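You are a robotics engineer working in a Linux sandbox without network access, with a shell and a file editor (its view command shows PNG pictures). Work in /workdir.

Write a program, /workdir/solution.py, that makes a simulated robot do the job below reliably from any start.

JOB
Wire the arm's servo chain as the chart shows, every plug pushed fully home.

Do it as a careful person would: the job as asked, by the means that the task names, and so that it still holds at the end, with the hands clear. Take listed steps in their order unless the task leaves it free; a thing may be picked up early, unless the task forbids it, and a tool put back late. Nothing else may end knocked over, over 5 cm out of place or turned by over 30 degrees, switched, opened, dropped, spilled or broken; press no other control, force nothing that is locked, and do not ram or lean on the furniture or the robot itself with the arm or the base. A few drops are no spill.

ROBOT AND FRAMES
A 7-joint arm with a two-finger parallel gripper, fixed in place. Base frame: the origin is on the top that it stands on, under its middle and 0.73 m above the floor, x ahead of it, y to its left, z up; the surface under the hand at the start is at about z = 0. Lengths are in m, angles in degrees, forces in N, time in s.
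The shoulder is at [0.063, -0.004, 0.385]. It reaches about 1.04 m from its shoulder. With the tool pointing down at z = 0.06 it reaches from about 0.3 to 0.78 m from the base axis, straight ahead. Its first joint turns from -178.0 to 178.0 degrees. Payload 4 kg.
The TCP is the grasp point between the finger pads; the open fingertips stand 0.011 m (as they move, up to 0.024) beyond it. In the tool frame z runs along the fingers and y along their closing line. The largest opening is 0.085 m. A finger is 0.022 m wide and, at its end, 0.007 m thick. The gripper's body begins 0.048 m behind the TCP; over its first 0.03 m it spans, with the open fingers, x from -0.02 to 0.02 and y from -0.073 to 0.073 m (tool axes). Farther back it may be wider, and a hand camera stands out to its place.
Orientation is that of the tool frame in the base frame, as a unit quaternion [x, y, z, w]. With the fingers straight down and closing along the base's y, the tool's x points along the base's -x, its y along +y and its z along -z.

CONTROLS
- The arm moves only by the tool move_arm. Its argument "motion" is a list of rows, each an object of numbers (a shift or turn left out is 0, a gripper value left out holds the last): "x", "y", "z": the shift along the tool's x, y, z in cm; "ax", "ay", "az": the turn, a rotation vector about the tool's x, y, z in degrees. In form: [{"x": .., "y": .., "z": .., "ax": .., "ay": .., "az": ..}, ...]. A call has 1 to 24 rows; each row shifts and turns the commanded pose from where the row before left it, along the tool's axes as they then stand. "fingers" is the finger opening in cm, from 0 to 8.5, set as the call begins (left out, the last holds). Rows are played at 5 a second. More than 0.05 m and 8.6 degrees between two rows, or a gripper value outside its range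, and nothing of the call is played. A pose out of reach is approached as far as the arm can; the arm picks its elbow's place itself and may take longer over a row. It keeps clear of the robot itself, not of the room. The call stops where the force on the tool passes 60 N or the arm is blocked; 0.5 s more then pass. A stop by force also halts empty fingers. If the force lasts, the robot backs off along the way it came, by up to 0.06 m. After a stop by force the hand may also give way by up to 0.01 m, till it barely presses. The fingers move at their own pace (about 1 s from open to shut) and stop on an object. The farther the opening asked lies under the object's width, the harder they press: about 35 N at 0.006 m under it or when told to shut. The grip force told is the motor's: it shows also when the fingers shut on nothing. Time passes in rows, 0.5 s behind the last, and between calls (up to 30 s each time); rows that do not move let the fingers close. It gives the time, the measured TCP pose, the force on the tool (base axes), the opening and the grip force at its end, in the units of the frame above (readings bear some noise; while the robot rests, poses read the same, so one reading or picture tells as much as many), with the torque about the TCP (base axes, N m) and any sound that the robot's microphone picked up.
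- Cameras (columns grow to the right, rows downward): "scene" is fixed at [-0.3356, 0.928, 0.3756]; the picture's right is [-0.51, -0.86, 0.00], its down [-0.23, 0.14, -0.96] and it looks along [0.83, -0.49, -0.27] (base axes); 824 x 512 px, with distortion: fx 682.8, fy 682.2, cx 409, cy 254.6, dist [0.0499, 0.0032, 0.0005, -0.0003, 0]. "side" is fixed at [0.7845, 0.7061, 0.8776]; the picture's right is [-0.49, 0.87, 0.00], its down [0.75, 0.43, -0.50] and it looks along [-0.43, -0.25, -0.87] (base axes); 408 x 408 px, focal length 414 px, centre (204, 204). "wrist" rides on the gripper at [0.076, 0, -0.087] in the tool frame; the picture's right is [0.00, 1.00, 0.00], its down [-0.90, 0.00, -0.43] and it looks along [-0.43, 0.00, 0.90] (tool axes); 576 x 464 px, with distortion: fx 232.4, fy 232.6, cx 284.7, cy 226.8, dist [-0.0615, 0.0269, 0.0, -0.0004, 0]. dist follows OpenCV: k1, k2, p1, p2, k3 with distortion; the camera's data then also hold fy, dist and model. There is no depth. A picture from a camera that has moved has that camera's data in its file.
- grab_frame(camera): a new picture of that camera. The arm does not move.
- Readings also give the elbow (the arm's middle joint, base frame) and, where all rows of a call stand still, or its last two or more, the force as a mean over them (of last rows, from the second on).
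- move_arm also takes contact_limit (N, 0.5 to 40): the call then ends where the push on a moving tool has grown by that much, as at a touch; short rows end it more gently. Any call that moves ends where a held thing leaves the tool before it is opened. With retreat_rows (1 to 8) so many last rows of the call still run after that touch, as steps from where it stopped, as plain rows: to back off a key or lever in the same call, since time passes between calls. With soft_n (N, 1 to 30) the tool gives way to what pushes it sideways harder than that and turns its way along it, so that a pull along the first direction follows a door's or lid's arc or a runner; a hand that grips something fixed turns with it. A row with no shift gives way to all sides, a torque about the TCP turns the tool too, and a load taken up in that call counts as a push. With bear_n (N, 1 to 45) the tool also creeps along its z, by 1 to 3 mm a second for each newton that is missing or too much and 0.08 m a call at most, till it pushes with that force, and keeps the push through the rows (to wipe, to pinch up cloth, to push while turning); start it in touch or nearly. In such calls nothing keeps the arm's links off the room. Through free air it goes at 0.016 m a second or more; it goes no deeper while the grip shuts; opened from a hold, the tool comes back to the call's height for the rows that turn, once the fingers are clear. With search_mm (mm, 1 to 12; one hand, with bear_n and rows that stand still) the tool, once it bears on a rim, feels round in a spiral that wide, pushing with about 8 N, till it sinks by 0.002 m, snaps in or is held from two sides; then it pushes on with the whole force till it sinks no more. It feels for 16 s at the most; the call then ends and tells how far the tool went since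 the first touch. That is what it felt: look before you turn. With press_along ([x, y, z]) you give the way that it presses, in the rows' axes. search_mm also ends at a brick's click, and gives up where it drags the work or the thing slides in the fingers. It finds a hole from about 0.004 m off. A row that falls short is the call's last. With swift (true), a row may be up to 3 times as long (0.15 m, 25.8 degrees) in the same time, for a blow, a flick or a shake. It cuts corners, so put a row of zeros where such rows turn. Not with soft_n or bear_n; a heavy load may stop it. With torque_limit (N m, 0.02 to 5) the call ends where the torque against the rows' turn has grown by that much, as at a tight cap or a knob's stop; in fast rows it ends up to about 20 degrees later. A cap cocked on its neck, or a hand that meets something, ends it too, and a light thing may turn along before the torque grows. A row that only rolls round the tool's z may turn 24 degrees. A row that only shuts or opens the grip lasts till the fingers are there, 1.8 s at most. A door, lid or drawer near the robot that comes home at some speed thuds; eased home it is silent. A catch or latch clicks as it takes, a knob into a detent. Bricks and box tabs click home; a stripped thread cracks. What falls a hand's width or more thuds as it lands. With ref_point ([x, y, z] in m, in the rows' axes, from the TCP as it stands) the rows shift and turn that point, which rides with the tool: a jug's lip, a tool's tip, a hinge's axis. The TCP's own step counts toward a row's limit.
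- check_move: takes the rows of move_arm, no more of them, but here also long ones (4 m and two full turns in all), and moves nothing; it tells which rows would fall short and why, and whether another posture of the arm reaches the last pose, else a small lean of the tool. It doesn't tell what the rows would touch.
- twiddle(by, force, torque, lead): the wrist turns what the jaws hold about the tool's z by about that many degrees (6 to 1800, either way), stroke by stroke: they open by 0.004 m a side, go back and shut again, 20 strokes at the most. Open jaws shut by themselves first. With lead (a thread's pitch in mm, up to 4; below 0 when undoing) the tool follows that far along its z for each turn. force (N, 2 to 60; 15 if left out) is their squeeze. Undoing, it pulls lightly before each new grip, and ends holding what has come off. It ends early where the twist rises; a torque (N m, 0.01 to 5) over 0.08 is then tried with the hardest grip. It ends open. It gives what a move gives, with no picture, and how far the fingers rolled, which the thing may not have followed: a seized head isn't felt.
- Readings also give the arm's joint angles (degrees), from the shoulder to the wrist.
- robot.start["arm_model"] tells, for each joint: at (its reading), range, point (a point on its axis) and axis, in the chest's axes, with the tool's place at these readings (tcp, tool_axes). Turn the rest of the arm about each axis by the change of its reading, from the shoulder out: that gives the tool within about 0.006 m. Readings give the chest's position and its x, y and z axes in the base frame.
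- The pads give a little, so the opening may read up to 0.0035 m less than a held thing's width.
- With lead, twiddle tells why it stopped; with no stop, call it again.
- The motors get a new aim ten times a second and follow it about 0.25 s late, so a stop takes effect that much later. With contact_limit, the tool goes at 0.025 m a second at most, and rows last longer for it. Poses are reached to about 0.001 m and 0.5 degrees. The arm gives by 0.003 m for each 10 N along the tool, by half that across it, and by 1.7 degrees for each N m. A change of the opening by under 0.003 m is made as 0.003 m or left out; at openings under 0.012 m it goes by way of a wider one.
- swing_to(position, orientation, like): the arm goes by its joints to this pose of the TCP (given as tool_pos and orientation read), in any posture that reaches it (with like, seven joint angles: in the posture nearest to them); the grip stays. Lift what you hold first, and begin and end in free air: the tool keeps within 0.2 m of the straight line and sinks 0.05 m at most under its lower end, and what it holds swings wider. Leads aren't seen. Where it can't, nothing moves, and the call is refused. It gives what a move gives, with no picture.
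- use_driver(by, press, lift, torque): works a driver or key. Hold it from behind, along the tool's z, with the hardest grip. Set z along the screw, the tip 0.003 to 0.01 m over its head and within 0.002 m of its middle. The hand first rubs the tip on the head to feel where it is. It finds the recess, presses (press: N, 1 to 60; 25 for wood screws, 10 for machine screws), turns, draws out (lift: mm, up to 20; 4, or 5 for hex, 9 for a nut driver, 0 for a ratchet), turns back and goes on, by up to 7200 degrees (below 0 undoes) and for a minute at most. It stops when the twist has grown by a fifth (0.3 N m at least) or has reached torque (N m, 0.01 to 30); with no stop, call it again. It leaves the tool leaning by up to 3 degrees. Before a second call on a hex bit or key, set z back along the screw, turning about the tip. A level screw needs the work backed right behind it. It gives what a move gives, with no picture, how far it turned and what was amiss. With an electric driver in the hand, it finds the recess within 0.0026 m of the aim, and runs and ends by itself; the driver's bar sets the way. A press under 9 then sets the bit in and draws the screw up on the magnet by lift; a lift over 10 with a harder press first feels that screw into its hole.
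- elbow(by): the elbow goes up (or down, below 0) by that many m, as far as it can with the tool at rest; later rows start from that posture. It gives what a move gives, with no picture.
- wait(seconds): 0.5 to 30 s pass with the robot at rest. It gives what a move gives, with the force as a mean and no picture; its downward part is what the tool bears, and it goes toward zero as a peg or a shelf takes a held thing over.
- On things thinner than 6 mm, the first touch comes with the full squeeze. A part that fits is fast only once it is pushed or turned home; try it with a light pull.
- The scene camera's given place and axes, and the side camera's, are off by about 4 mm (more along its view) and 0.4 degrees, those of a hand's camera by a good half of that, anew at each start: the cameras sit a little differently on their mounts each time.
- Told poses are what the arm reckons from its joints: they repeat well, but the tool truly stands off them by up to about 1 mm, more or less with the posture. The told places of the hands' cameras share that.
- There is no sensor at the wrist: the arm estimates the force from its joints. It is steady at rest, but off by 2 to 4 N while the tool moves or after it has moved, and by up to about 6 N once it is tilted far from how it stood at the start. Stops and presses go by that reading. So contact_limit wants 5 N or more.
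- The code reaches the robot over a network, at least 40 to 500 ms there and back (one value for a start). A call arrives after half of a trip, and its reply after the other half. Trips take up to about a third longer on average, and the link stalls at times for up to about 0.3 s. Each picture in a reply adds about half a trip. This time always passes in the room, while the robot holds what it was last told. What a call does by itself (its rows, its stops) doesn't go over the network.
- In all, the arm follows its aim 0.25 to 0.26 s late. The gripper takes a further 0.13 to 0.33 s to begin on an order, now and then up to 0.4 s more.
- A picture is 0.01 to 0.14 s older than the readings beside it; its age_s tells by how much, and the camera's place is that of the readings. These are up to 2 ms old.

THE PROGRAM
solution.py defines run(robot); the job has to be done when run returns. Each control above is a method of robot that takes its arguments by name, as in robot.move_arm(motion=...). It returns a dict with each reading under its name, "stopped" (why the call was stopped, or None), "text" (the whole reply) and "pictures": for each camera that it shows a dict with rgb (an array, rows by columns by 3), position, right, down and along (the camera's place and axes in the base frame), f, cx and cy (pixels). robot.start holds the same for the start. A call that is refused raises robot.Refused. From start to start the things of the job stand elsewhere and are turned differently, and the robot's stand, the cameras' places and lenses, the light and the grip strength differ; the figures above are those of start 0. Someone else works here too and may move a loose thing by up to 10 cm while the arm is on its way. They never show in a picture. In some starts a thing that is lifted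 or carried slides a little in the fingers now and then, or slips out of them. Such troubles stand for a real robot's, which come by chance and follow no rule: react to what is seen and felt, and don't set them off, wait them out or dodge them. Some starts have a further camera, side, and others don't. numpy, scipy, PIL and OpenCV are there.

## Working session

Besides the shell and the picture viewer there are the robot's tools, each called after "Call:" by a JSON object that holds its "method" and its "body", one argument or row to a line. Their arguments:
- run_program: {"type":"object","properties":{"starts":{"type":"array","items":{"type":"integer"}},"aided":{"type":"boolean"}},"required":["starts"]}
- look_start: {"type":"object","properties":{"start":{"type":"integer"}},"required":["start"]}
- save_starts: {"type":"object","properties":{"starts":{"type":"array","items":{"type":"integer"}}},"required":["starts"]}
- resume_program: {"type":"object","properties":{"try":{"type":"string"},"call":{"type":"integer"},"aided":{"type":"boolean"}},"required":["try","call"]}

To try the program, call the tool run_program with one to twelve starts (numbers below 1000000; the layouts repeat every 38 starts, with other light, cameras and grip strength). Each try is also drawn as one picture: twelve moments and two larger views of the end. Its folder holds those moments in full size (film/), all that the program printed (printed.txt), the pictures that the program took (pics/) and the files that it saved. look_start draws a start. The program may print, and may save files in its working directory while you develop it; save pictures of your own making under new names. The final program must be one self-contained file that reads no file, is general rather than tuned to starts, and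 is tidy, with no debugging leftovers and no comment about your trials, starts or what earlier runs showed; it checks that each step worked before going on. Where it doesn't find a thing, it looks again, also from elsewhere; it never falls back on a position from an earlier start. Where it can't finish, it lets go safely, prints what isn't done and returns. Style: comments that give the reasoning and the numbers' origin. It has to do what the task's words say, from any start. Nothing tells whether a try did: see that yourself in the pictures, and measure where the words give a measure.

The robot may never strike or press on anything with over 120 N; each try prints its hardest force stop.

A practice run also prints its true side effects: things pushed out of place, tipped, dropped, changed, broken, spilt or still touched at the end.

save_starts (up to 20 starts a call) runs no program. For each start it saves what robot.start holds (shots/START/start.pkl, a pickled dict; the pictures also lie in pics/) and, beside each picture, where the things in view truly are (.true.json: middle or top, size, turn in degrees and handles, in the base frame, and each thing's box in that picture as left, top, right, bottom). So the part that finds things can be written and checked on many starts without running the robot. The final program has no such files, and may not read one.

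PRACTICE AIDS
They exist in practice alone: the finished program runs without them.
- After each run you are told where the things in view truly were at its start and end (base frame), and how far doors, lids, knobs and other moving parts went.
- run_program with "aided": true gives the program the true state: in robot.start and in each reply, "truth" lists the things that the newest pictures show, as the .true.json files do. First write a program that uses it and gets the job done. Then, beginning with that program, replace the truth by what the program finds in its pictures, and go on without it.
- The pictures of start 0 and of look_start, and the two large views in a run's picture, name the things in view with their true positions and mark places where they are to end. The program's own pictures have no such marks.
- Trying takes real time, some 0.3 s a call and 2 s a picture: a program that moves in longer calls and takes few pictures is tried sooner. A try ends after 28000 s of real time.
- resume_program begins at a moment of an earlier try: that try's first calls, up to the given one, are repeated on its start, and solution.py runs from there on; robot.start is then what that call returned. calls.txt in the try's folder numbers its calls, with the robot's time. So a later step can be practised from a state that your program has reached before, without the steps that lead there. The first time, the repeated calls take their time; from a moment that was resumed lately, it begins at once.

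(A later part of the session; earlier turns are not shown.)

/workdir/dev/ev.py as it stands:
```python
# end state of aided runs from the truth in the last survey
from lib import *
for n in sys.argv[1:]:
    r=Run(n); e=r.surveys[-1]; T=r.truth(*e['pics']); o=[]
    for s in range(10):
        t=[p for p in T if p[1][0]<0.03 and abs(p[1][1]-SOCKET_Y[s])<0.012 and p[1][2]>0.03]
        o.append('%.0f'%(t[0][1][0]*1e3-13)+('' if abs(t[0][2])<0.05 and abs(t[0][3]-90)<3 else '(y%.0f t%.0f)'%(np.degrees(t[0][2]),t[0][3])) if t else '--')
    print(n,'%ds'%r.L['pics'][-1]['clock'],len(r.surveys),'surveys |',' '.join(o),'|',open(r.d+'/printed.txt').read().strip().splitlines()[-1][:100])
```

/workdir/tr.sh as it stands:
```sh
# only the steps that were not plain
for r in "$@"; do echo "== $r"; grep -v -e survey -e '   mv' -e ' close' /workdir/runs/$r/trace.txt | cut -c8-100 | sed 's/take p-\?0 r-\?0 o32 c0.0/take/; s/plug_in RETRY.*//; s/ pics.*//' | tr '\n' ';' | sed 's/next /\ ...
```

Call:
{"method": "run_program", "body": {
  "starts": [2,8,12,14,15,16,17,20,21,22,24,35],
  "aided": true
}}

```text
start 2: the program ran to its end; ended at 913 s after 321 calls; force stops 0; side effects: none; picture: runs/022_start2/film.png
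truly, at the start (base frame, m): power lead middle [0.62, -0.047, 0.003]; power plug middle [0.519, -0.014, 0.008], turned 59.0 degrees; power plug middle [0.544, 0.027, 0.008], turned 59.0 degrees; bus lead middle [0.667, 0.115, 0.003]; bus plug middle [0.562, 0.136, 0.008], turned 66.0 degrees; bus plug middle [0.581, 0.18, 0.008], turned 66.0 degrees; bus lead middle [0.614, 0.325, 0.004]; bus plug middle [0.513, 0.277, 0.008], turned 107.0 degrees; bus plug middle [0.513, 0.319, 0.008], turned 108.0 degrees; bus lead middle [0.587, 0.385, 0.004]; bus plug middle [0.479, 0.392, 0.008], turned 76.0 degrees; bus plug middle [0.493, 0.432, 0.008], turned 76.0 degrees; bus lead middle [0.659, 0.593, 0.003]; bus plug middle [0.591, 0.509, 0.008], turned 128.0 degrees; bus plug middle [0.562, 0.547, 0.008], turned 128.0 degrees; wiring chart middle [0.246, 0.181, 0.133], turned 88.0 degrees
truly, at the end (base frame, m): power lead middle [0.527, 0.049, 0.022]; power plug middle [0.427, 0.005, 0.042], turned 90.0 degrees; power plug middle [0.427, 0.093, 0.042], turned 90.0 degrees; bus lead middle [0.52, 0.215, 0.024]; bus plug middle [0.425, 0.127, 0.042], turned 90.0 degrees; bus plug middle [0.425, 0.303, 0.042], turned 90.0 degrees; bus lead middle [0.524, 0.269, 0.022]; bus plug middle [0.426, 0.201, 0.042], turned 90.0 degrees; bus plug middle [0.426, 0.337, 0.042], turned 90.0 degrees; bus lead middle [0.52, 0.318, 0.023]; bus plug middle [0.426, 0.235, 0.042], turned 90.0 degrees; bus plug middle [0.425, 0.405, 0.042], turned 90.0 degrees; bus lead middle [0.528, 0.472, 0.022]; bus plug middle [0.425, 0.439, 0.042], turned 90.0 degrees; bus plug middle [0.425, 0.507, 0.042], turned 90.0 degrees; wiring chart middle [0.246, 0.181, 0.133], turned 88.0 degrees
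The chain is wired, all plugs home.

start 8: the program ran to its end; ended at 752 s after 309 calls; force stops 0; side effects: none; picture: runs/022_start8/film.png
truly, at the start (base frame, m): power lead middle [0.576, 0.021, 0.003]; power plug middle [0.472, 0.007, 0.008], turned 85.0 degrees; power plug middle [0.476, 0.054, 0.008], turned 85.0 degrees; bus lead middle [0.616, 0.16, 0.003]; bus plug middle [0.509, 0.157, 0.008], turned 79.0 degrees; bus plug middle [0.518, 0.204, 0.008], turned 79.0 degrees; bus lead middle [0.608, 0.241, 0.003]; bus plug middle [0.502, 0.262, 0.008], turned 66.0 degrees; bus plug middle [0.522, 0.305, 0.008], turned 66.0 degrees; bus lead middle [0.58, 0.438, 0.004]; bus plug middle [0.502, 0.364, 0.008], turned 120.0 degrees; bus plug middle [0.478, 0.405, 0.008], turned 120.0 degrees; bus lead middle [0.634, 0.488, 0.003]; bus plug middle [0.531, 0.46, 0.008], turned 92.0 degrees; bus plug middle [0.529, 0.508, 0.008], turned 92.0 degrees; wiring chart middle [0.243, 0.184, 0.133], turned 93.0 degrees
truly, at the end (base frame, m): power lead middle [0.527, 0.049, 0.022]; power plug middle [0.427, 0.005, 0.042], turned 90.0 degrees; power plug middle [0.427, 0.093, 0.042], turned 89.0 degrees; bus lead middle [0.52, 0.216, 0.025]; bus plug middle [0.425, 0.127, 0.042], turned 90.0 degrees; bus plug middle [0.425, 0.303, 0.042], turned 90.0 degrees; bus lead middle [0.524, 0.27, 0.022]; bus plug middle [0.426, 0.201, 0.042], turned 90.0 degrees; bus plug middle [0.425, 0.337, 0.042], turned 90.0 degrees; bus lead middle [0.521, 0.319, 0.024]; bus plug middle [0.425, 0.235, 0.042], turned 90.0 degrees; bus plug middle [0.426, 0.405, 0.042], turned 90.0 degrees; bus lead middle [0.527, 0.467, 0.021]; bus plug middle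 [0.426, 0.439, 0.042], turned 90.0 degrees; bus plug middle [0.425, 0.507, 0.042], turned 90.0 degrees; control board middle [0.405, 0.71, 0.005], turned 93.0 degrees
The chain is wired, all plugs home.

start 12: the program ran to its end; ended at 901 s after 399 calls; force stops 0; side effects: none; picture: runs/022_start12/film.png
truly, at the start (base frame, m): power lead middle [0.569, 0.547, 0.004]; power plug middle [0.559, 0.444, 0.008], turned 162.0 degrees; power plug middle [0.514, 0.456, 0.008], turned 159.0 degrees; bus lead middle [0.521, 0.47, 0.003]; bus plug middle [0.496, 0.365, 0.008], turned 154.0 degrees; bus plug middle [0.453, 0.386, 0.008], turned 154.0 degrees; bus lead middle [0.308, 0.53, 0.003]; bus plug middle [0.312, 0.423, 0.008], turned 169.0 degrees; bus plug middle [0.265, 0.432, 0.008], turned 169.0 degrees; bus lead middle [0.201, 0.493, 0.003]; bus plug middle [0.2, 0.386, 0.008], turned 167.0 degrees; bus plug middle [0.154, 0.397, 0.008], turned 167.0 degrees; bus lead middle [0.111, 0.619, 0.002]; bus plug middle [0.14, 0.516, 0.008], turned -177.0 degrees; bus plug middle [0.092, 0.514, 0.008], turned -177.0 degrees; thumb nut middle [-0.135, 0.535, 0.006], turned 180.0 degrees
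truly, at the end (base frame, m): power lead middle [0.551, 0.427, 0.022]; power plug middle [0.595, 0.327, 0.042], turned -180.0 degrees; power plug middle [0.507, 0.327, 0.042], turned -180.0 degrees; bus lead middle [0.386, 0.42, 0.025]; bus plug middle [0.473, 0.325, 0.042], turned -180.0 degrees; bus plug middle [0.297, 0.325, 0.042], turned 180.0 degrees; bus lead middle [0.331, 0.424, 0.022]; bus plug middle [0.399, 0.325, 0.042], turned -180.0 degrees; bus plug middle [0.263, 0.326, 0.042], turned -180.0 degrees; bus lead middle [0.28, 0.421, 0.024]; bus plug middle [0.365, 0.326, 0.042], turned -180.0 degrees; bus plug middle [0.195, 0.325, 0.042], turned 180.0 degrees; bus lead middle [0.127, 0.428, 0.022]; bus plug middle [0.161, 0.326, 0.042], turned 180.0 degrees; bus plug middle [0.093, 0.325, 0.042], turned 180.0 degrees; control board middle [-0.11, 0.305, 0.005], turned -177.0 degrees
The chain is wired, all plugs home.

start 14: the program ran to its end; ended at 698 s after 284 calls; force stops 0; side effects: none; picture: runs/022_start14/film.png
truly, at the start (base frame, m): power lead middle [0.658, 0.092, 0.003]; power plug middle [0.59, 0.011, 0.008], turned 127.0 degrees; power plug middle [0.561, 0.05, 0.008], turned 127.0 degrees; bus lead middle [0.6, 0.079, 0.007]; bus plug middle [0.496, 0.116, 0.008], turned 51.0 degrees; bus plug middle [0.527, 0.153, 0.008], turned 51.0 degrees; bus lead middle [0.622, 0.271, 0.003]; bus plug middle [0.522, 0.231, 0.008], turned 99.0 degrees; bus plug middle [0.516, 0.279, 0.008], turned 98.0 degrees; bus lead middle [0.656, 0.366, 0.003]; bus plug middle [0.55, 0.348, 0.008], turned 85.0 degrees; bus plug middle [0.554, 0.394, 0.008], turned 87.0 degrees; bus lead middle [0.703, 0.502, 0.003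]; bus plug middle [0.605, 0.457, 0.008], turned 102.0 degrees; bus plug middle [0.596, 0.504, 0.008], turned 102.0 degrees; wiring chart middle [0.203, 0.317, 0.133], turned 92.0 degrees
truly, at the end (base frame, m): power lead middle [0.527, 0.049, 0.022]; power plug middle [0.427, 0.005, 0.042], turned 90.0 degrees; power plug middle [0.427, 0.093, 0.042], turned 90.0 degrees; bus lead middle [0.52, 0.22, 0.027]; bus plug middle [0.425, 0.127, 0.042], turned 90.0 degrees; bus plug middle [0.426, 0.303, 0.042], turned 90.0 degrees; bus lead middle [0.524, 0.269, 0.022]; bus plug middle [0.425, 0.201, 0.042], turned 90.0 degrees; bus plug middle [0.425, 0.337, 0.042], turned 90.0 degrees; bus lead middle [0.521, 0.318, 0.026]; bus plug middle [0.425, 0.235, 0.042], turned 90.0 degrees; bus plug middle [0.425, 0.405, 0.042], turned 90.0 degrees; bus lead middle [0.528, 0.472, 0.022]; bus plug middle [0.425, 0.439, 0.042], turned 90.0 degrees; bus plug middle [0.425, 0.507, 0.042], turned 90.0 degrees; wiring chart middle [0.203, 0.317, 0.133], turned 92.0 degrees
The chain is wired, all plugs home.

start 15: the program ran to its end; ended at 866 s after 385 calls; force stops 0; side effects: none; picture: runs/022_start15/film.png
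truly, at the start (base frame, m): power lead middle [0.603, -0.619, 0.003]; power plug middle [0.515, -0.67, 0.008], turned 104.0 degrees; power plug middle [0.495, -0.627, 0.008], turned 103.0 degrees; bus lead middle [0.603, -0.586, 0.006]; bus plug middle [0.5, -0.543, 0.008], turned 55.0 degrees; bus plug middle [0.534, -0.511, 0.008], turned 63.0 degrees; bus lead middle [0.615, -0.473, 0.003]; bus plug middle [0.51, -0.452, 0.008], turned 66.0 degrees; bus plug middle [0.529, -0.408, 0.008], turned 66.0 degrees; bus lead middle [0.654, -0.295, 0.003]; bus plug middle [0.549, -0.317, 0.008], turned 89.0 degrees; bus plug middle [0.55, -0.269, 0.008], turned 89.0 degrees; bus lead middle [0.58, -0.239, 0.003]; bus plug middle [0.471, -0.251, 0.008], turned 76.0 degrees; bus plug middle [0.482, -0.204, 0.008], turned 76.0 degrees; wiring chart middle [0.198, -0.415, 0.133], turned 80.0 degrees
truly, at the end (base frame, m): power lead middle [0.527, -0.652, 0.022]; power plug middle [0.428, -0.695, 0.041], turned 90.0 degrees; power plug middle [0.427, -0.607, 0.042], turned 91.0 degrees; bus lead middle [0.52, -0.484, 0.024]; bus plug middle [0.426, -0.572, 0.042], turned 92.0 degrees; bus plug middle [0.426, -0.397, 0.042], turned 90.0 degrees; bus lead middle [0.524, -0.431, 0.022]; bus plug middle [0.426, -0.499, 0.042], turned 90.0 degrees; bus plug middle [0.425, -0.363, 0.042], turned 90.0 degrees; bus lead middle [0.521, -0.383, 0.025]; bus plug middle [0.425, -0.465, 0.042], turned 90.0 degrees; bus plug middle [0.426, -0.295, 0.042], turned 90.0 degrees; bus lead middle [0.527, -0.216, 0.023]; bus plug middle [0.425, -0.261, 0.042], turned 90.0 degrees; bus plug middle [0.425, -0.193, 0.042], turned 90.0 degrees; control board middle [0.405, 0.01, 0.005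], turned 93.0 degrees
The chain is wired, all plugs home.

start 16: the program ran to its end; ended at 887 s after 379 calls; force stops 0; side effects: none; picture: runs/022_start16/film.png
truly, at the start (base frame, m): power lead middle [0.869, -0.054, 0.003]; power plug middle [0.847, -0.158, 0.008], turned 155.0 degrees; power plug middle [0.804, -0.137, 0.008], turned 154.0 degrees; bus lead middle [0.86, 0.029, 0.004]; bus plug middle [0.774, -0.037, 0.008], turned 116.0 degrees; bus plug middle [0.762, -0.007, 0.008], turned 123.0 degrees; bus lead middle [0.792, 0.104, 0.003]; bus plug middle [0.696, 0.056, 0.008], turned 104.0 degrees; bus plug middle [0.684, 0.102, 0.008], turned 104.0 degrees; bus lead middle [0.631, 0.238, 0.003]; bus plug middle [0.6, 0.135, 0.008], turned 150.0 degrees; bus plug middle [0.558, 0.159, 0.008], turned 150.0 degrees; bus lead middle [0.541, 0.363, 0.003]; bus plug middle [0.507, 0.262, 0.008], turned 148.0 degrees; bus plug middle [0.466, 0.287, 0.008], turned 148.0 degrees; wiring chart middle [0.437, -0.171, 0.133], turned 139.0 degrees
truly, at the end (base frame, m): power lead middle [0.833, -0.087, 0.023]; power plug middle [0.794, -0.189, 0.043], turned 135.0 degrees; power plug middle [0.731, -0.127, 0.042], turned 135.0 degrees; bus lead middle [0.71, 0.026, 0.026]; bus plug middle [0.706, -0.104, 0.042], turned 136.0 degrees; bus plug middle [0.581, 0.02, 0.042], turned 135.0 degrees; bus lead middle [0.675, 0.066, 0.022]; bus plug middle [0.654, -0.052, 0.042], turned 135.0 degrees; bus plug middle [0.558, 0.044, 0.042], turned 135.0 degrees; bus lead middle [0.637, 0.099, 0.024]; bus plug middle [0.63, -0.028, 0.042], turned 135.0 degrees; bus plug middle [0.509, 0.092, 0.042], turned 135.0 degrees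; bus lead middle [0.534, 0.212, 0.022]; bus plug middle [0.486, 0.116, 0.042], turned 135.0 degrees; bus plug middle [0.437, 0.164, 0.042], turned 135.0 degrees; control board middle [0.279, 0.293, 0.005], turned 138.0 degrees
Looking again: the plug fell out of the socket.
The chain is wired, all plugs home.

start 17: the program ran to its end; ended at 689 s after 304 calls; force stops 0; side effects: none; picture: runs/022_start17/film.png
truly, at the start (base frame, m): power lead middle [0.598, 0.066, 0.003]; power plug middle [0.508, 0.011, 0.008], turned 108.0 degrees; power plug middle [0.492, 0.057, 0.008], turned 108.0 degrees; bus lead middle [0.67, 0.187, 0.003]; bus plug middle [0.566, 0.157, 0.008], turned 95.0 degrees; bus plug middle [0.566, 0.203, 0.008], turned 96.0 degrees; bus lead middle [0.61, 0.264, 0.003]; bus plug middle [0.503, 0.266, 0.008], turned 74.0 degrees; bus plug middle [0.514, 0.313, 0.008], turned 75.0 degrees; bus lead middle [0.619, 0.385, 0.004]; bus plug middle [0.513, 0.373, 0.008], turned 84.0 degrees; bus plug middle [0.517, 0.421, 0.008], turned 82.0 degrees; bus lead middle [0.572, 0.445, 0.003]; bus plug middle [0.469, 0.472, 0.008], turned 61.0 degrees; bus plug middle [0.49, 0.516, 0.008], turned 62.0 degrees; target cube middle [0.557, -0.19, 0.016], turned 87.0 degrees
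truly, at the end (base frame, m): power lead middle [0.527, 0.049, 0.022]; power plug middle [0.427, 0.005, 0.042], turned 90.0 degrees; power plug middle [0.427, 0.093, 0.042], turned 90.0 degrees; bus lead middle [0.519, 0.215, 0.022]; bus plug middle [0.425, 0.127, 0.042], turned 90.0 degrees; bus plug middle [0.425, 0.303, 0.042], turned 90.0 degrees; bus lead middle [0.524, 0.269, 0.024]; bus plug middle [0.426, 0.201, 0.042], turned 90.0 degrees; bus plug middle [0.425, 0.337, 0.042], turned 90.0 degrees; bus lead middle [0.521, 0.319, 0.025]; bus plug middle [0.425, 0.235, 0.042], turned 90.0 degrees; bus plug middle [0.426, 0.405, 0.042], turned 90.0 degrees; bus lead middle [0.528, 0.472, 0.022]; bus plug middle [0.425, 0.439, 0.042], turned 90.0 degrees; bus plug middle [0.425, 0.507, 0.042], turned 90.0 degrees; target cube middle [0.381, -0.19, 0.016], turned 105.0 degrees
Looking again: the fingers did not close on the lead alone.
The chain is wired, all plugs home.

start 20: the program ran to its end; ended at 757 s after 300 calls; force stops 0; side effects: none; picture: runs/022_start20/film.png
truly, at the start (base frame, m): power lead middle [0.564, -0.041, 0.003]; power plug middle [0.463, -0.007, 0.008], turned 58.0 degrees; power plug middle [0.489, 0.034, 0.008], turned 58.0 degrees; bus lead middle [0.605, 0.133, 0.003]; bus plug middle [0.502, 0.102, 0.008], turned 94.0 degrees; bus plug middle [0.499, 0.15, 0.008], turned 94.0 degrees; bus lead middle [0.59, 0.244, 0.004]; bus plug middle [0.481, 0.222, 0.008], turned 90.0 degrees; bus plug middle [0.488, 0.269, 0.008], turned 90.0 degrees; bus lead middle [0.65, 0.295, 0.005]; bus plug middle [0.556, 0.321, 0.008], turned 56.0 degrees; bus plug middle [0.561, 0.365, 0.008], turned 64.0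 degrees; bus lead middle [0.59, 0.467, 0.003]; bus plug middle [0.483, 0.476, 0.008], turned 72.0 degrees; bus plug middle [0.498, 0.522, 0.008], turned 72.0 degrees; wiring chart middle [0.238, 0.231, 0.133], turned 91.0 degrees
truly, at the end (base frame, m): power lead middle [0.527, 0.049, 0.022]; power plug middle [0.427, 0.005, 0.042], turned 90.0 degrees; power plug middle [0.427, 0.093, 0.042], turned 90.0 degrees; bus lead middle [0.52, 0.216, 0.026]; bus plug middle [0.425, 0.127, 0.042], turned 90.0 degrees; bus plug middle [0.425, 0.303, 0.042], turned 90.0 degrees; bus lead middle [0.524, 0.269, 0.022]; bus plug middle [0.425, 0.201, 0.042], turned 90.0 degrees; bus plug middle [0.425, 0.337, 0.042], turned 90.0 degrees; bus lead middle [0.521, 0.32, 0.024]; bus plug middle [0.425, 0.235, 0.042], turned 90.0 degrees; bus plug middle [0.426, 0.405, 0.042], turned 90.0 degrees; bus lead middle [0.528, 0.472, 0.022]; bus plug middle [0.426, 0.439, 0.042], turned 90.0 degrees; bus plug middle [0.426, 0.507, 0.042], turned 90.0 degrees; control board middle [0.405, 0.71, 0.005], turned 93.0 degrees
The chain is wired, all plugs home.

start 21: the program ran to its end; ended at 771 s after 319 calls; force stops 0; side effects: none; picture: runs/022_start21/film.png
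truly, at the start (base frame, m): power lead middle [0.578, 0.056, 0.004]; power plug middle [0.489, -0.003, 0.008], turned 111.0 degrees; power plug middle [0.474, 0.04, 0.008], turned 110.0 degrees; bus lead middle [0.609, 0.117, 0.004]; bus plug middle [0.505, 0.127, 0.008], turned 71.0 degrees; bus plug middle [0.514, 0.173, 0.008], turned 72.0 degrees; bus lead middle [0.577, 0.262, 0.003]; bus plug middle [0.47, 0.261, 0.008], turned 77.0 degrees; bus plug middle [0.48, 0.308, 0.008], turned 77.0 degrees; bus lead middle [0.588, 0.49, 0.003]; bus plug middle [0.517, 0.41, 0.008], turned 126.0 degrees; bus plug middle [0.489, 0.449, 0.008], turned 126.0 degrees; bus lead middle [0.595, 0.59, 0.003]; bus plug middle [0.503, 0.534, 0.008], turned 108.0 degrees; bus plug middle [0.488, 0.58, 0.008], turned 108.0 degrees; wiring chart middle [0.208, 0.3, 0.133], turned 91.0 degrees
truly, at the end (base frame, m): power lead middle [0.527, 0.05, 0.022]; power plug middle [0.427, 0.005, 0.042], turned 90.0 degrees; power plug middle [0.427, 0.093, 0.042], turned 90.0 degrees; bus lead middle [0.52, 0.216, 0.026]; bus plug middle [0.426, 0.127, 0.042], turned 90.0 degrees; bus plug middle [0.425, 0.303, 0.042], turned 90.0 degrees; bus lead middle [0.524, 0.269, 0.022]; bus plug middle [0.425, 0.201, 0.042], turned 90.0 degrees; bus plug middle [0.425, 0.337, 0.042], turned 90.0 degrees; bus lead middle [0.521, 0.319, 0.024]; bus plug middle [0.425, 0.235, 0.042], turned 90.0 degrees; bus plug middle [0.425, 0.405, 0.042], turned 90.0 degrees; bus lead middle [0.528, 0.472, 0.022]; bus plug middle [0.425, 0.439, 0.042], turned 90.0 degrees; bus plug middle [0.425, 0.507, 0.042], turned 90.0 degrees; target cube middle [0.381, -0.19, 0.016], turned 105.0 degrees
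The chain is wired, all plugs home.

start 22: the program ran to its end; ended at 693 s after 283 calls; force stops 0; side effects: none; picture: runs/022_start22/film.png
truly, at the start (base frame, m): power lead middle [0.642, 0.006, 0.003]; power plug middle [0.537, 0.022, 0.008], turned 68.0 degrees; power plug middle [0.555, 0.067, 0.008], turned 68.0 degrees; bus lead middle [0.604, 0.128, 0.003]; bus plug middle [0.499, 0.153, 0.008], turned 64.0 degrees; bus plug middle [0.521, 0.196, 0.008], turned 64.0 degrees; bus lead middle [0.633, 0.348, 0.003]; bus plug middle [0.547, 0.283, 0.008], turned 114.0 degrees; bus plug middle [0.527, 0.327, 0.008], turned 114.0 degrees; bus lead middle [0.568, 0.468, 0.009]; bus plug middle [0.485, 0.4, 0.008], turned 114.0 degrees; bus plug middle [0.466, 0.444, 0.008], turned 114.0 degrees; bus lead middle [0.657, 0.504, 0.003]; bus plug middle [0.55, 0.489, 0.008], turned 85.0 degrees; bus plug middle [0.554, 0.537, 0.008], turned 85.0 degrees; target cube middle [0.469, -0.19, 0.016], turned 96.0 degrees
truly, at the end (base frame, m): power lead middle [0.527, 0.049, 0.022]; power plug middle [0.427, 0.005, 0.042], turned 90.0 degrees; power plug middle [0.427, 0.093, 0.042], turned 89.0 degrees; bus lead middle [0.52, 0.216, 0.025]; bus plug middle [0.425, 0.127, 0.042], turned 90.0 degrees; bus plug middle [0.425, 0.303, 0.042], turned 90.0 degrees; bus lead middle [0.524, 0.269, 0.021]; bus plug middle [0.426, 0.201, 0.042], turned 90.0 degrees; bus plug middle [0.426, 0.337, 0.042], turned 90.0 degrees; bus lead middle [0.521, 0.323, 0.028]; bus plug middle [0.425, 0.235, 0.042], turned 90.0 degrees; bus plug middle [0.425, 0.405, 0.042], turned 90.0 degrees; bus lead middle [0.528, 0.472, 0.022]; bus plug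 middle [0.425, 0.439, 0.042], turned 90.0 degrees; bus plug middle [0.425, 0.507, 0.042], turned 90.0 degrees; control board middle [0.405, 0.71, 0.005], turned 93.0 degrees
The chain is wired, all plugs home.

start 24: the program ran to its end; ended at 669 s after 285 calls; force stops 0; side effects: none; picture: runs/022_start24/film.png
truly, at the start (base frame, m): power lead middle [0.574, 0.308, 0.004]; power plug middle [0.532, 0.209, 0.008], turned 143.0 degrees; power plug middle [0.495, 0.241, 0.008], turned 144.0 degrees; bus lead middle [0.526, 0.365, 0.005]; bus plug middle [0.434, 0.312, 0.008], turned 109.0 degrees; bus plug middle [0.418, 0.358, 0.008], turned 106.0 degrees; bus lead middle [0.406, 0.425, 0.003]; bus plug middle [0.322, 0.358, 0.008], turned 116.0 degrees; bus plug middle [0.301, 0.402, 0.008], turned 116.0 degrees; bus lead middle [0.343, 0.598, 0.003]; bus plug middle [0.278, 0.513, 0.008], turned 130.0 degrees; bus plug middle [0.247, 0.55, 0.008], turned 130.0 degrees; bus lead middle [0.162, 0.63, 0.003]; bus plug middle [0.105, 0.539, 0.008], turned 135.0 degrees; bus plug middle [0.071, 0.573, 0.008], turned 135.0 degrees; wiring chart middle [0.134, 0.204, 0.133], turned 139.0 degrees
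truly, at the end (base frame, m): power lead middle [0.449, 0.281, 0.024]; power plug middle [0.44, 0.164, 0.042], turned 135.0 degrees; power plug middle [0.378, 0.227, 0.043], turned 135.0 degrees; bus lead middle [0.364, 0.371, 0.025]; bus plug middle [0.353, 0.249, 0.042], turned 135.0 degrees; bus plug middle [0.228, 0.374, 0.042], turned 134.0 degrees; bus lead middle [0.322, 0.419, 0.022]; bus plug middle [0.301, 0.301, 0.042], turned 135.0 degrees; bus plug middle [0.204, 0.398, 0.042], turned 135.0 degrees; bus lead middle [0.284, 0.453, 0.025]; bus plug middle [0.276, 0.326, 0.042], turned 135.0 degrees; bus plug middle [0.156, 0.446, 0.042], turned 135.0 degrees; bus lead middle [0.181, 0.566, 0.022]; bus plug middle [0.132, 0.47, 0.042], turned 135.0 degrees; bus plug middle [0.084, 0.518, 0.042], turned 135.0 degrees; wiring chart middle [0.134, 0.204, 0.133], turned 139.0 degrees
The chain is wired, all plugs home.

start 35: the program ran to its end; ended at 846 s after 325 calls; force stops 0; side effects: none; picture: runs/022_start35/film.png
truly, at the start (base frame, m): power lead middle [0.663, 0.091, 0.003]; power plug middle [0.586, 0.018, 0.008], turned 120.0 degrees; power plug middle [0.562, 0.06, 0.008], turned 120.0 degrees; bus lead middle [0.572, 0.092, 0.003]; bus plug middle [0.471, 0.064, 0.008], turned 55.0 degrees; bus plug middle [0.499, 0.103, 0.008], turned 55.0 degrees; bus lead middle [0.565, 0.235, 0.003]; bus plug middle [0.459, 0.216, 0.008], turned 87.0 degrees; bus plug middle [0.461, 0.264, 0.008], turned 87.0 degrees; bus lead middle [0.582, 0.469, 0.004]; bus plug middle [0.49, 0.418, 0.008], turned 104.0 degrees; bus plug middle [0.473, 0.462, 0.008], turned 106.0 degrees; bus lead middle [0.613, 0.51, 0.018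]; bus plug middle [0.513, 0.537, 0.009], turned -12.0 degrees; bus plug middle [0.528, 0.572, 0.008], turned 141.0 degrees; target cube middle [0.557, -0.19, 0.016], turned 87.0 degrees
truly, at the end (base frame, m): power lead middle [0.527, 0.049, 0.022]; power plug middle [0.427, 0.005, 0.042], turned 90.0 degrees; power plug middle [0.427, 0.093, 0.042], turned 90.0 degrees; bus lead middle [0.513, 0.234, 0.025]; bus plug middle [0.425, 0.127, 0.042], turned 90.0 degrees; bus plug middle [0.425, 0.303, 0.042], turned 90.0 degrees; bus lead middle [0.522, 0.253, 0.025]; bus plug middle [0.426, 0.201, 0.042], turned 90.0 degrees; bus plug middle [0.425, 0.337, 0.042], turned 90.0 degrees; bus lead middle [0.52, 0.311, 0.024]; bus plug middle [0.426, 0.235, 0.042], turned 90.0 degrees; bus plug middle [0.426, 0.405, 0.042], turned 90.0 degrees; bus lead middle [0.528, 0.472, 0.022]; bus plug middle [0.426, 0.439, 0.042], turned 90.0 degrees; bus plug middle [0.425, 0.507, 0.042], turned 90.0 degrees; target cube middle [0.381, -0.19, 0.016], turned 105.0 degrees
Looking again: the plug lay on its side.
The chain is wired, all plugs home.
```

```bash
cd /workdir; sh tr.sh 022_start2 022_start8 022_start12 022_start14 022_start15 022_start16 022_start17 022_start20 022_start21 022_start22 022_start24 022_start35; cd dev; python ev.py 022_start2 022_start8 022_start12 022_start14 022_start15 022_start16 022_start17 022_start20 022_start21 022_start22 022_start24 022_start35
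```

```text
== 022_start2

4<-(44 400 11|-46); take p12 r0 o26 c0.7 w16.1; pre#61 [-5 -0 21 y-0 t85]; stuck; SQ-1.4; sq#62 [-6 -1 20 y-0 t88]; home;
8<-(178 507 8|38); take p-30 r0 o36 c1.1 w16.1; shifted to (88.3 483.2 170.2|13 -30 -0);
9<-(114 555 8|-56); take p12 r0 o32 c0.2 w16.1; pre#93 [-5 -0 23]; home;
== 022_start8

7<-(73 450 8|-35); take p0 r0 o32 c0.4 w16.0 e8,14,12; pre#69 [-4 1 20 y0 t84]; stuck; SQ-0.7; sq#70 [-4 0 20 y-0 t87]; stuck; home; afreshed;
5<-(105 199 8|-11); take p0 r0 o32 c0.6 w16.0 e40,0,0; pre#78 [-7 -0 20]; home;
== 022_start12
 re1;
3<-(110 283 8|-10); take w15.9; pre#18 [-5 -0 21]; home; re1;
6<-(112 330 8|-56); take w15.9; pre#31 [-6 -0 20]; home; re1;
4<-(73 394 8|-12); take w15.9; pre#44 [-6 -0 22 y0 t99]; stuck; !stop2; !stop2; SQ-1.1; sq#45 [-6 -0 19 y0 t96]; blocked; blocked; stuck; home; afreshed; re1;
7<-(79 434 8|-57); take w15.9; pre#58 [-6 -1 21]; home; re1;
8<-(202 455 8|3); take w15.9; pre#71 [-6 -0 22 y0 t96]; home;
5<-(73 140 8|-27); take w15.9; pre#87 [-7 0 27 y-0 t109]; stuck; !stop1; !stop2; SQ-0.7; sq#88 [-11 0 21]; home;
2<-(38 99 8|27); take p12 r0 o32 c0.2 w15.9; pre#96 [-7 -0 23]; home;
1<-(115 175 8|-29); take p-6 r-15 o32 c1.8 w15.9; pre#112 [-4 -0 23 y0 t92]; blocked; SQ-2.2; sq#113 [-4 -0 23]; home;
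== 022_start14

== 022_start15

2<-(71 157 8|41); take w16.1; pre#37 [-4 0 21 y0 t93]; home;
7<-(135 425 8|-9); take w16.1; pre#53 [-16 0 21]; blocked; SQ-0.6; sq#54 [-16 -1 20]; home;
1<-(80 68 8|15); take p-6 r-8 o32 c0.8 w16.3; pre#78 [-4 -1 21]; home;
0<-(94 20 8|37); take p-15 r-15 o43 c1.2 w17.3; shifted to (46.8 52.9 180.8|12 -15 -15);
0<-(65 33 8|34); take p15 r-15 o32 c0.9 w16.8; shifted to (87.9 99.1 180.4|34 15 -15);
0<-(70 32 8|37); take p15 r-15 o32 c0.9 w16.8; shifted to (90.1 98.7 180.4|37 15 -15);
0<-(76 31 8|40); take p6 r-15 o26 c1.5 w17.3; pre#107 [-4 0 25]; stuck; SQ0.7; sq#108 [-2 0 25 y0 t86]; stuck; home; afreshed;
== 022_start16

1<-(58 30 8|20); take p0 r-8 o32 c0.7 w16.8; pre#77 [-5 0 22]; home;
0<-(72 -14 8|34); take p6 r-15 o32 c1.4 w17.2; pre#85 [-7 -1 26]; stuck; SQ1.8; sq#86 [-4 -0 27 y0 t84]; stuck;press_afresh RETRY the plug fell out of the socket;;
0<-(26 1 8|11); take p0 r-15 o20 c1.0 w3.2; shifted to (51.5 50.3 184.9|12 0 -15);
0<-(50 27 8|15); take p0 r-8 o25 c0.6 w16.8; shifted to (46.0 50.3 188.4|15 -0 -8);
0<-(54 33 8|19); take p6 r-8 o22 c1.2 w16.8; pre#110 [-6 -0 23]; home;
== 022_start17

5<-(151 234 8|-10);
== 022_start20

9<-(81 518 8|-34); take w15.9; pre#21 [-5 -1 21 y0 t92]; home;
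4<-(121 266 8|47); take w15.9; pre#69 [-6 -0 21 y0 t86]; stuck; SQ-1.4; sq#70 [-6 -0 20]; home;
2<-(84 104 8|56); take p0 r0 o32 c0.3 w15.9 e16,-0,0; pre#86 [-7 0 21]; home;
== 022_start21

2<-(92 62 11|58); take p0 r0 o32 c0.2 w16.0; pre#69 [-6 0 19 y0 t78]; stuck; SQ-1.3; sq#70 [-6 0 19 y0 t82]; stuck; stuck; afreshed; home; afreshed;
== 022_start22

6<-(95 325 8|-48); take w16.0; pre#37 [-6 -0 21 y0 t94]; home;
5<-(108 190 8|-26); take p0 r0 o32 c0.3 w16.0 e16,0,0; pre#77 [-6 -0 22]; home;
== 022_start24

3<-(61 223 8|28); take w16.1; pre#21 [-7 1 21 y0 t92]; home;
5<-(136 151 8|-28); take w16.1; pre#29 [-7 -0 22 y-0 t93]; home;
2<-(31 103 8|25); take p12 r0 o26 c0.7 w16.1; pre#37 [-7 0 23]; home;
4<-(147 361 8|-6); take w16.1; pre#45 [-7 -0 21 y-0 t92]; home;
1<-(93 46 8|75); take w16.1; pre#61 [-4 1 21 y-0 t87]; home;
8<-(43 503 8|-0); take w16.1; pre#77 [-8 -0 21 y-0 t93]; home;
== 022_start35

8<-(115 566 8|-34); take p0 r8 o25 c0.4 w15.2; shifted to (95.5 551.1 188.7|-34 0 8);
9<-(55 533 8|3); take p0 r0 o22 c0.5 w14.7; TURNED (73.7 353.9 169.4|-0 0 30);;
022_start2 912s 12 surveys | 0 0 -0 1 1 -1 0 -1 -1 -1 | The chain is wired, all plugs home.
022_start8 751s 11 surveys | -1 -1 -1 -0 -1 -1 -1 -0 -0 -1 | The chain is wired, all plugs home.
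022_start12 900s 11 surveys | 0 0 -0 -0 1 -1 0 -1 0 -1 | The chain is wired, all plugs home.
022_start14 697s 11 surveys | -0 -0 -1 -1 -1 0 -1 -1 -1 -0 | The chain is wired, all plugs home.
022_start15 866s 14 surveys | 1 -0 0 0 -1 0 -1 1 -0 -0 | The chain is wired, all plugs home.
022_start16 886s 14 surveys | 0 -0 -0 -0 -0 -1 -0 -1 -1 -1 | The chain is wired, all plugs home.
022_start17 688s 12 surveys | 1 1 1 2 1 1 1 2 1 1 | The chain is wired, all plugs home.
022_start20 756s 11 surveys | -0 -0 -1 -1 -1 -1 -1 -0 -0 -0 | The chain is wired, all plugs home.
022_start21 770s 11 surveys | -1 -1 -0 -1 -1 -1 -1 -1 -1 -1 | The chain is wired, all plugs home.
022_start22 693s 11 surveys | 1 1 1 2 1 1 2 1 1 0 | The chain is wired, all plugs home.
022_start24 668s 11 surveys | -1 0(y-0 t87) -1 -0 -0 -0 -0 -0 -0 -0 | The chain is wired, all plugs home.
022_start35 845s 13 surveys | -1 -1 -1 0 0 -1 -1 0 0 -1 | The chain is wired, all plugs home.
```

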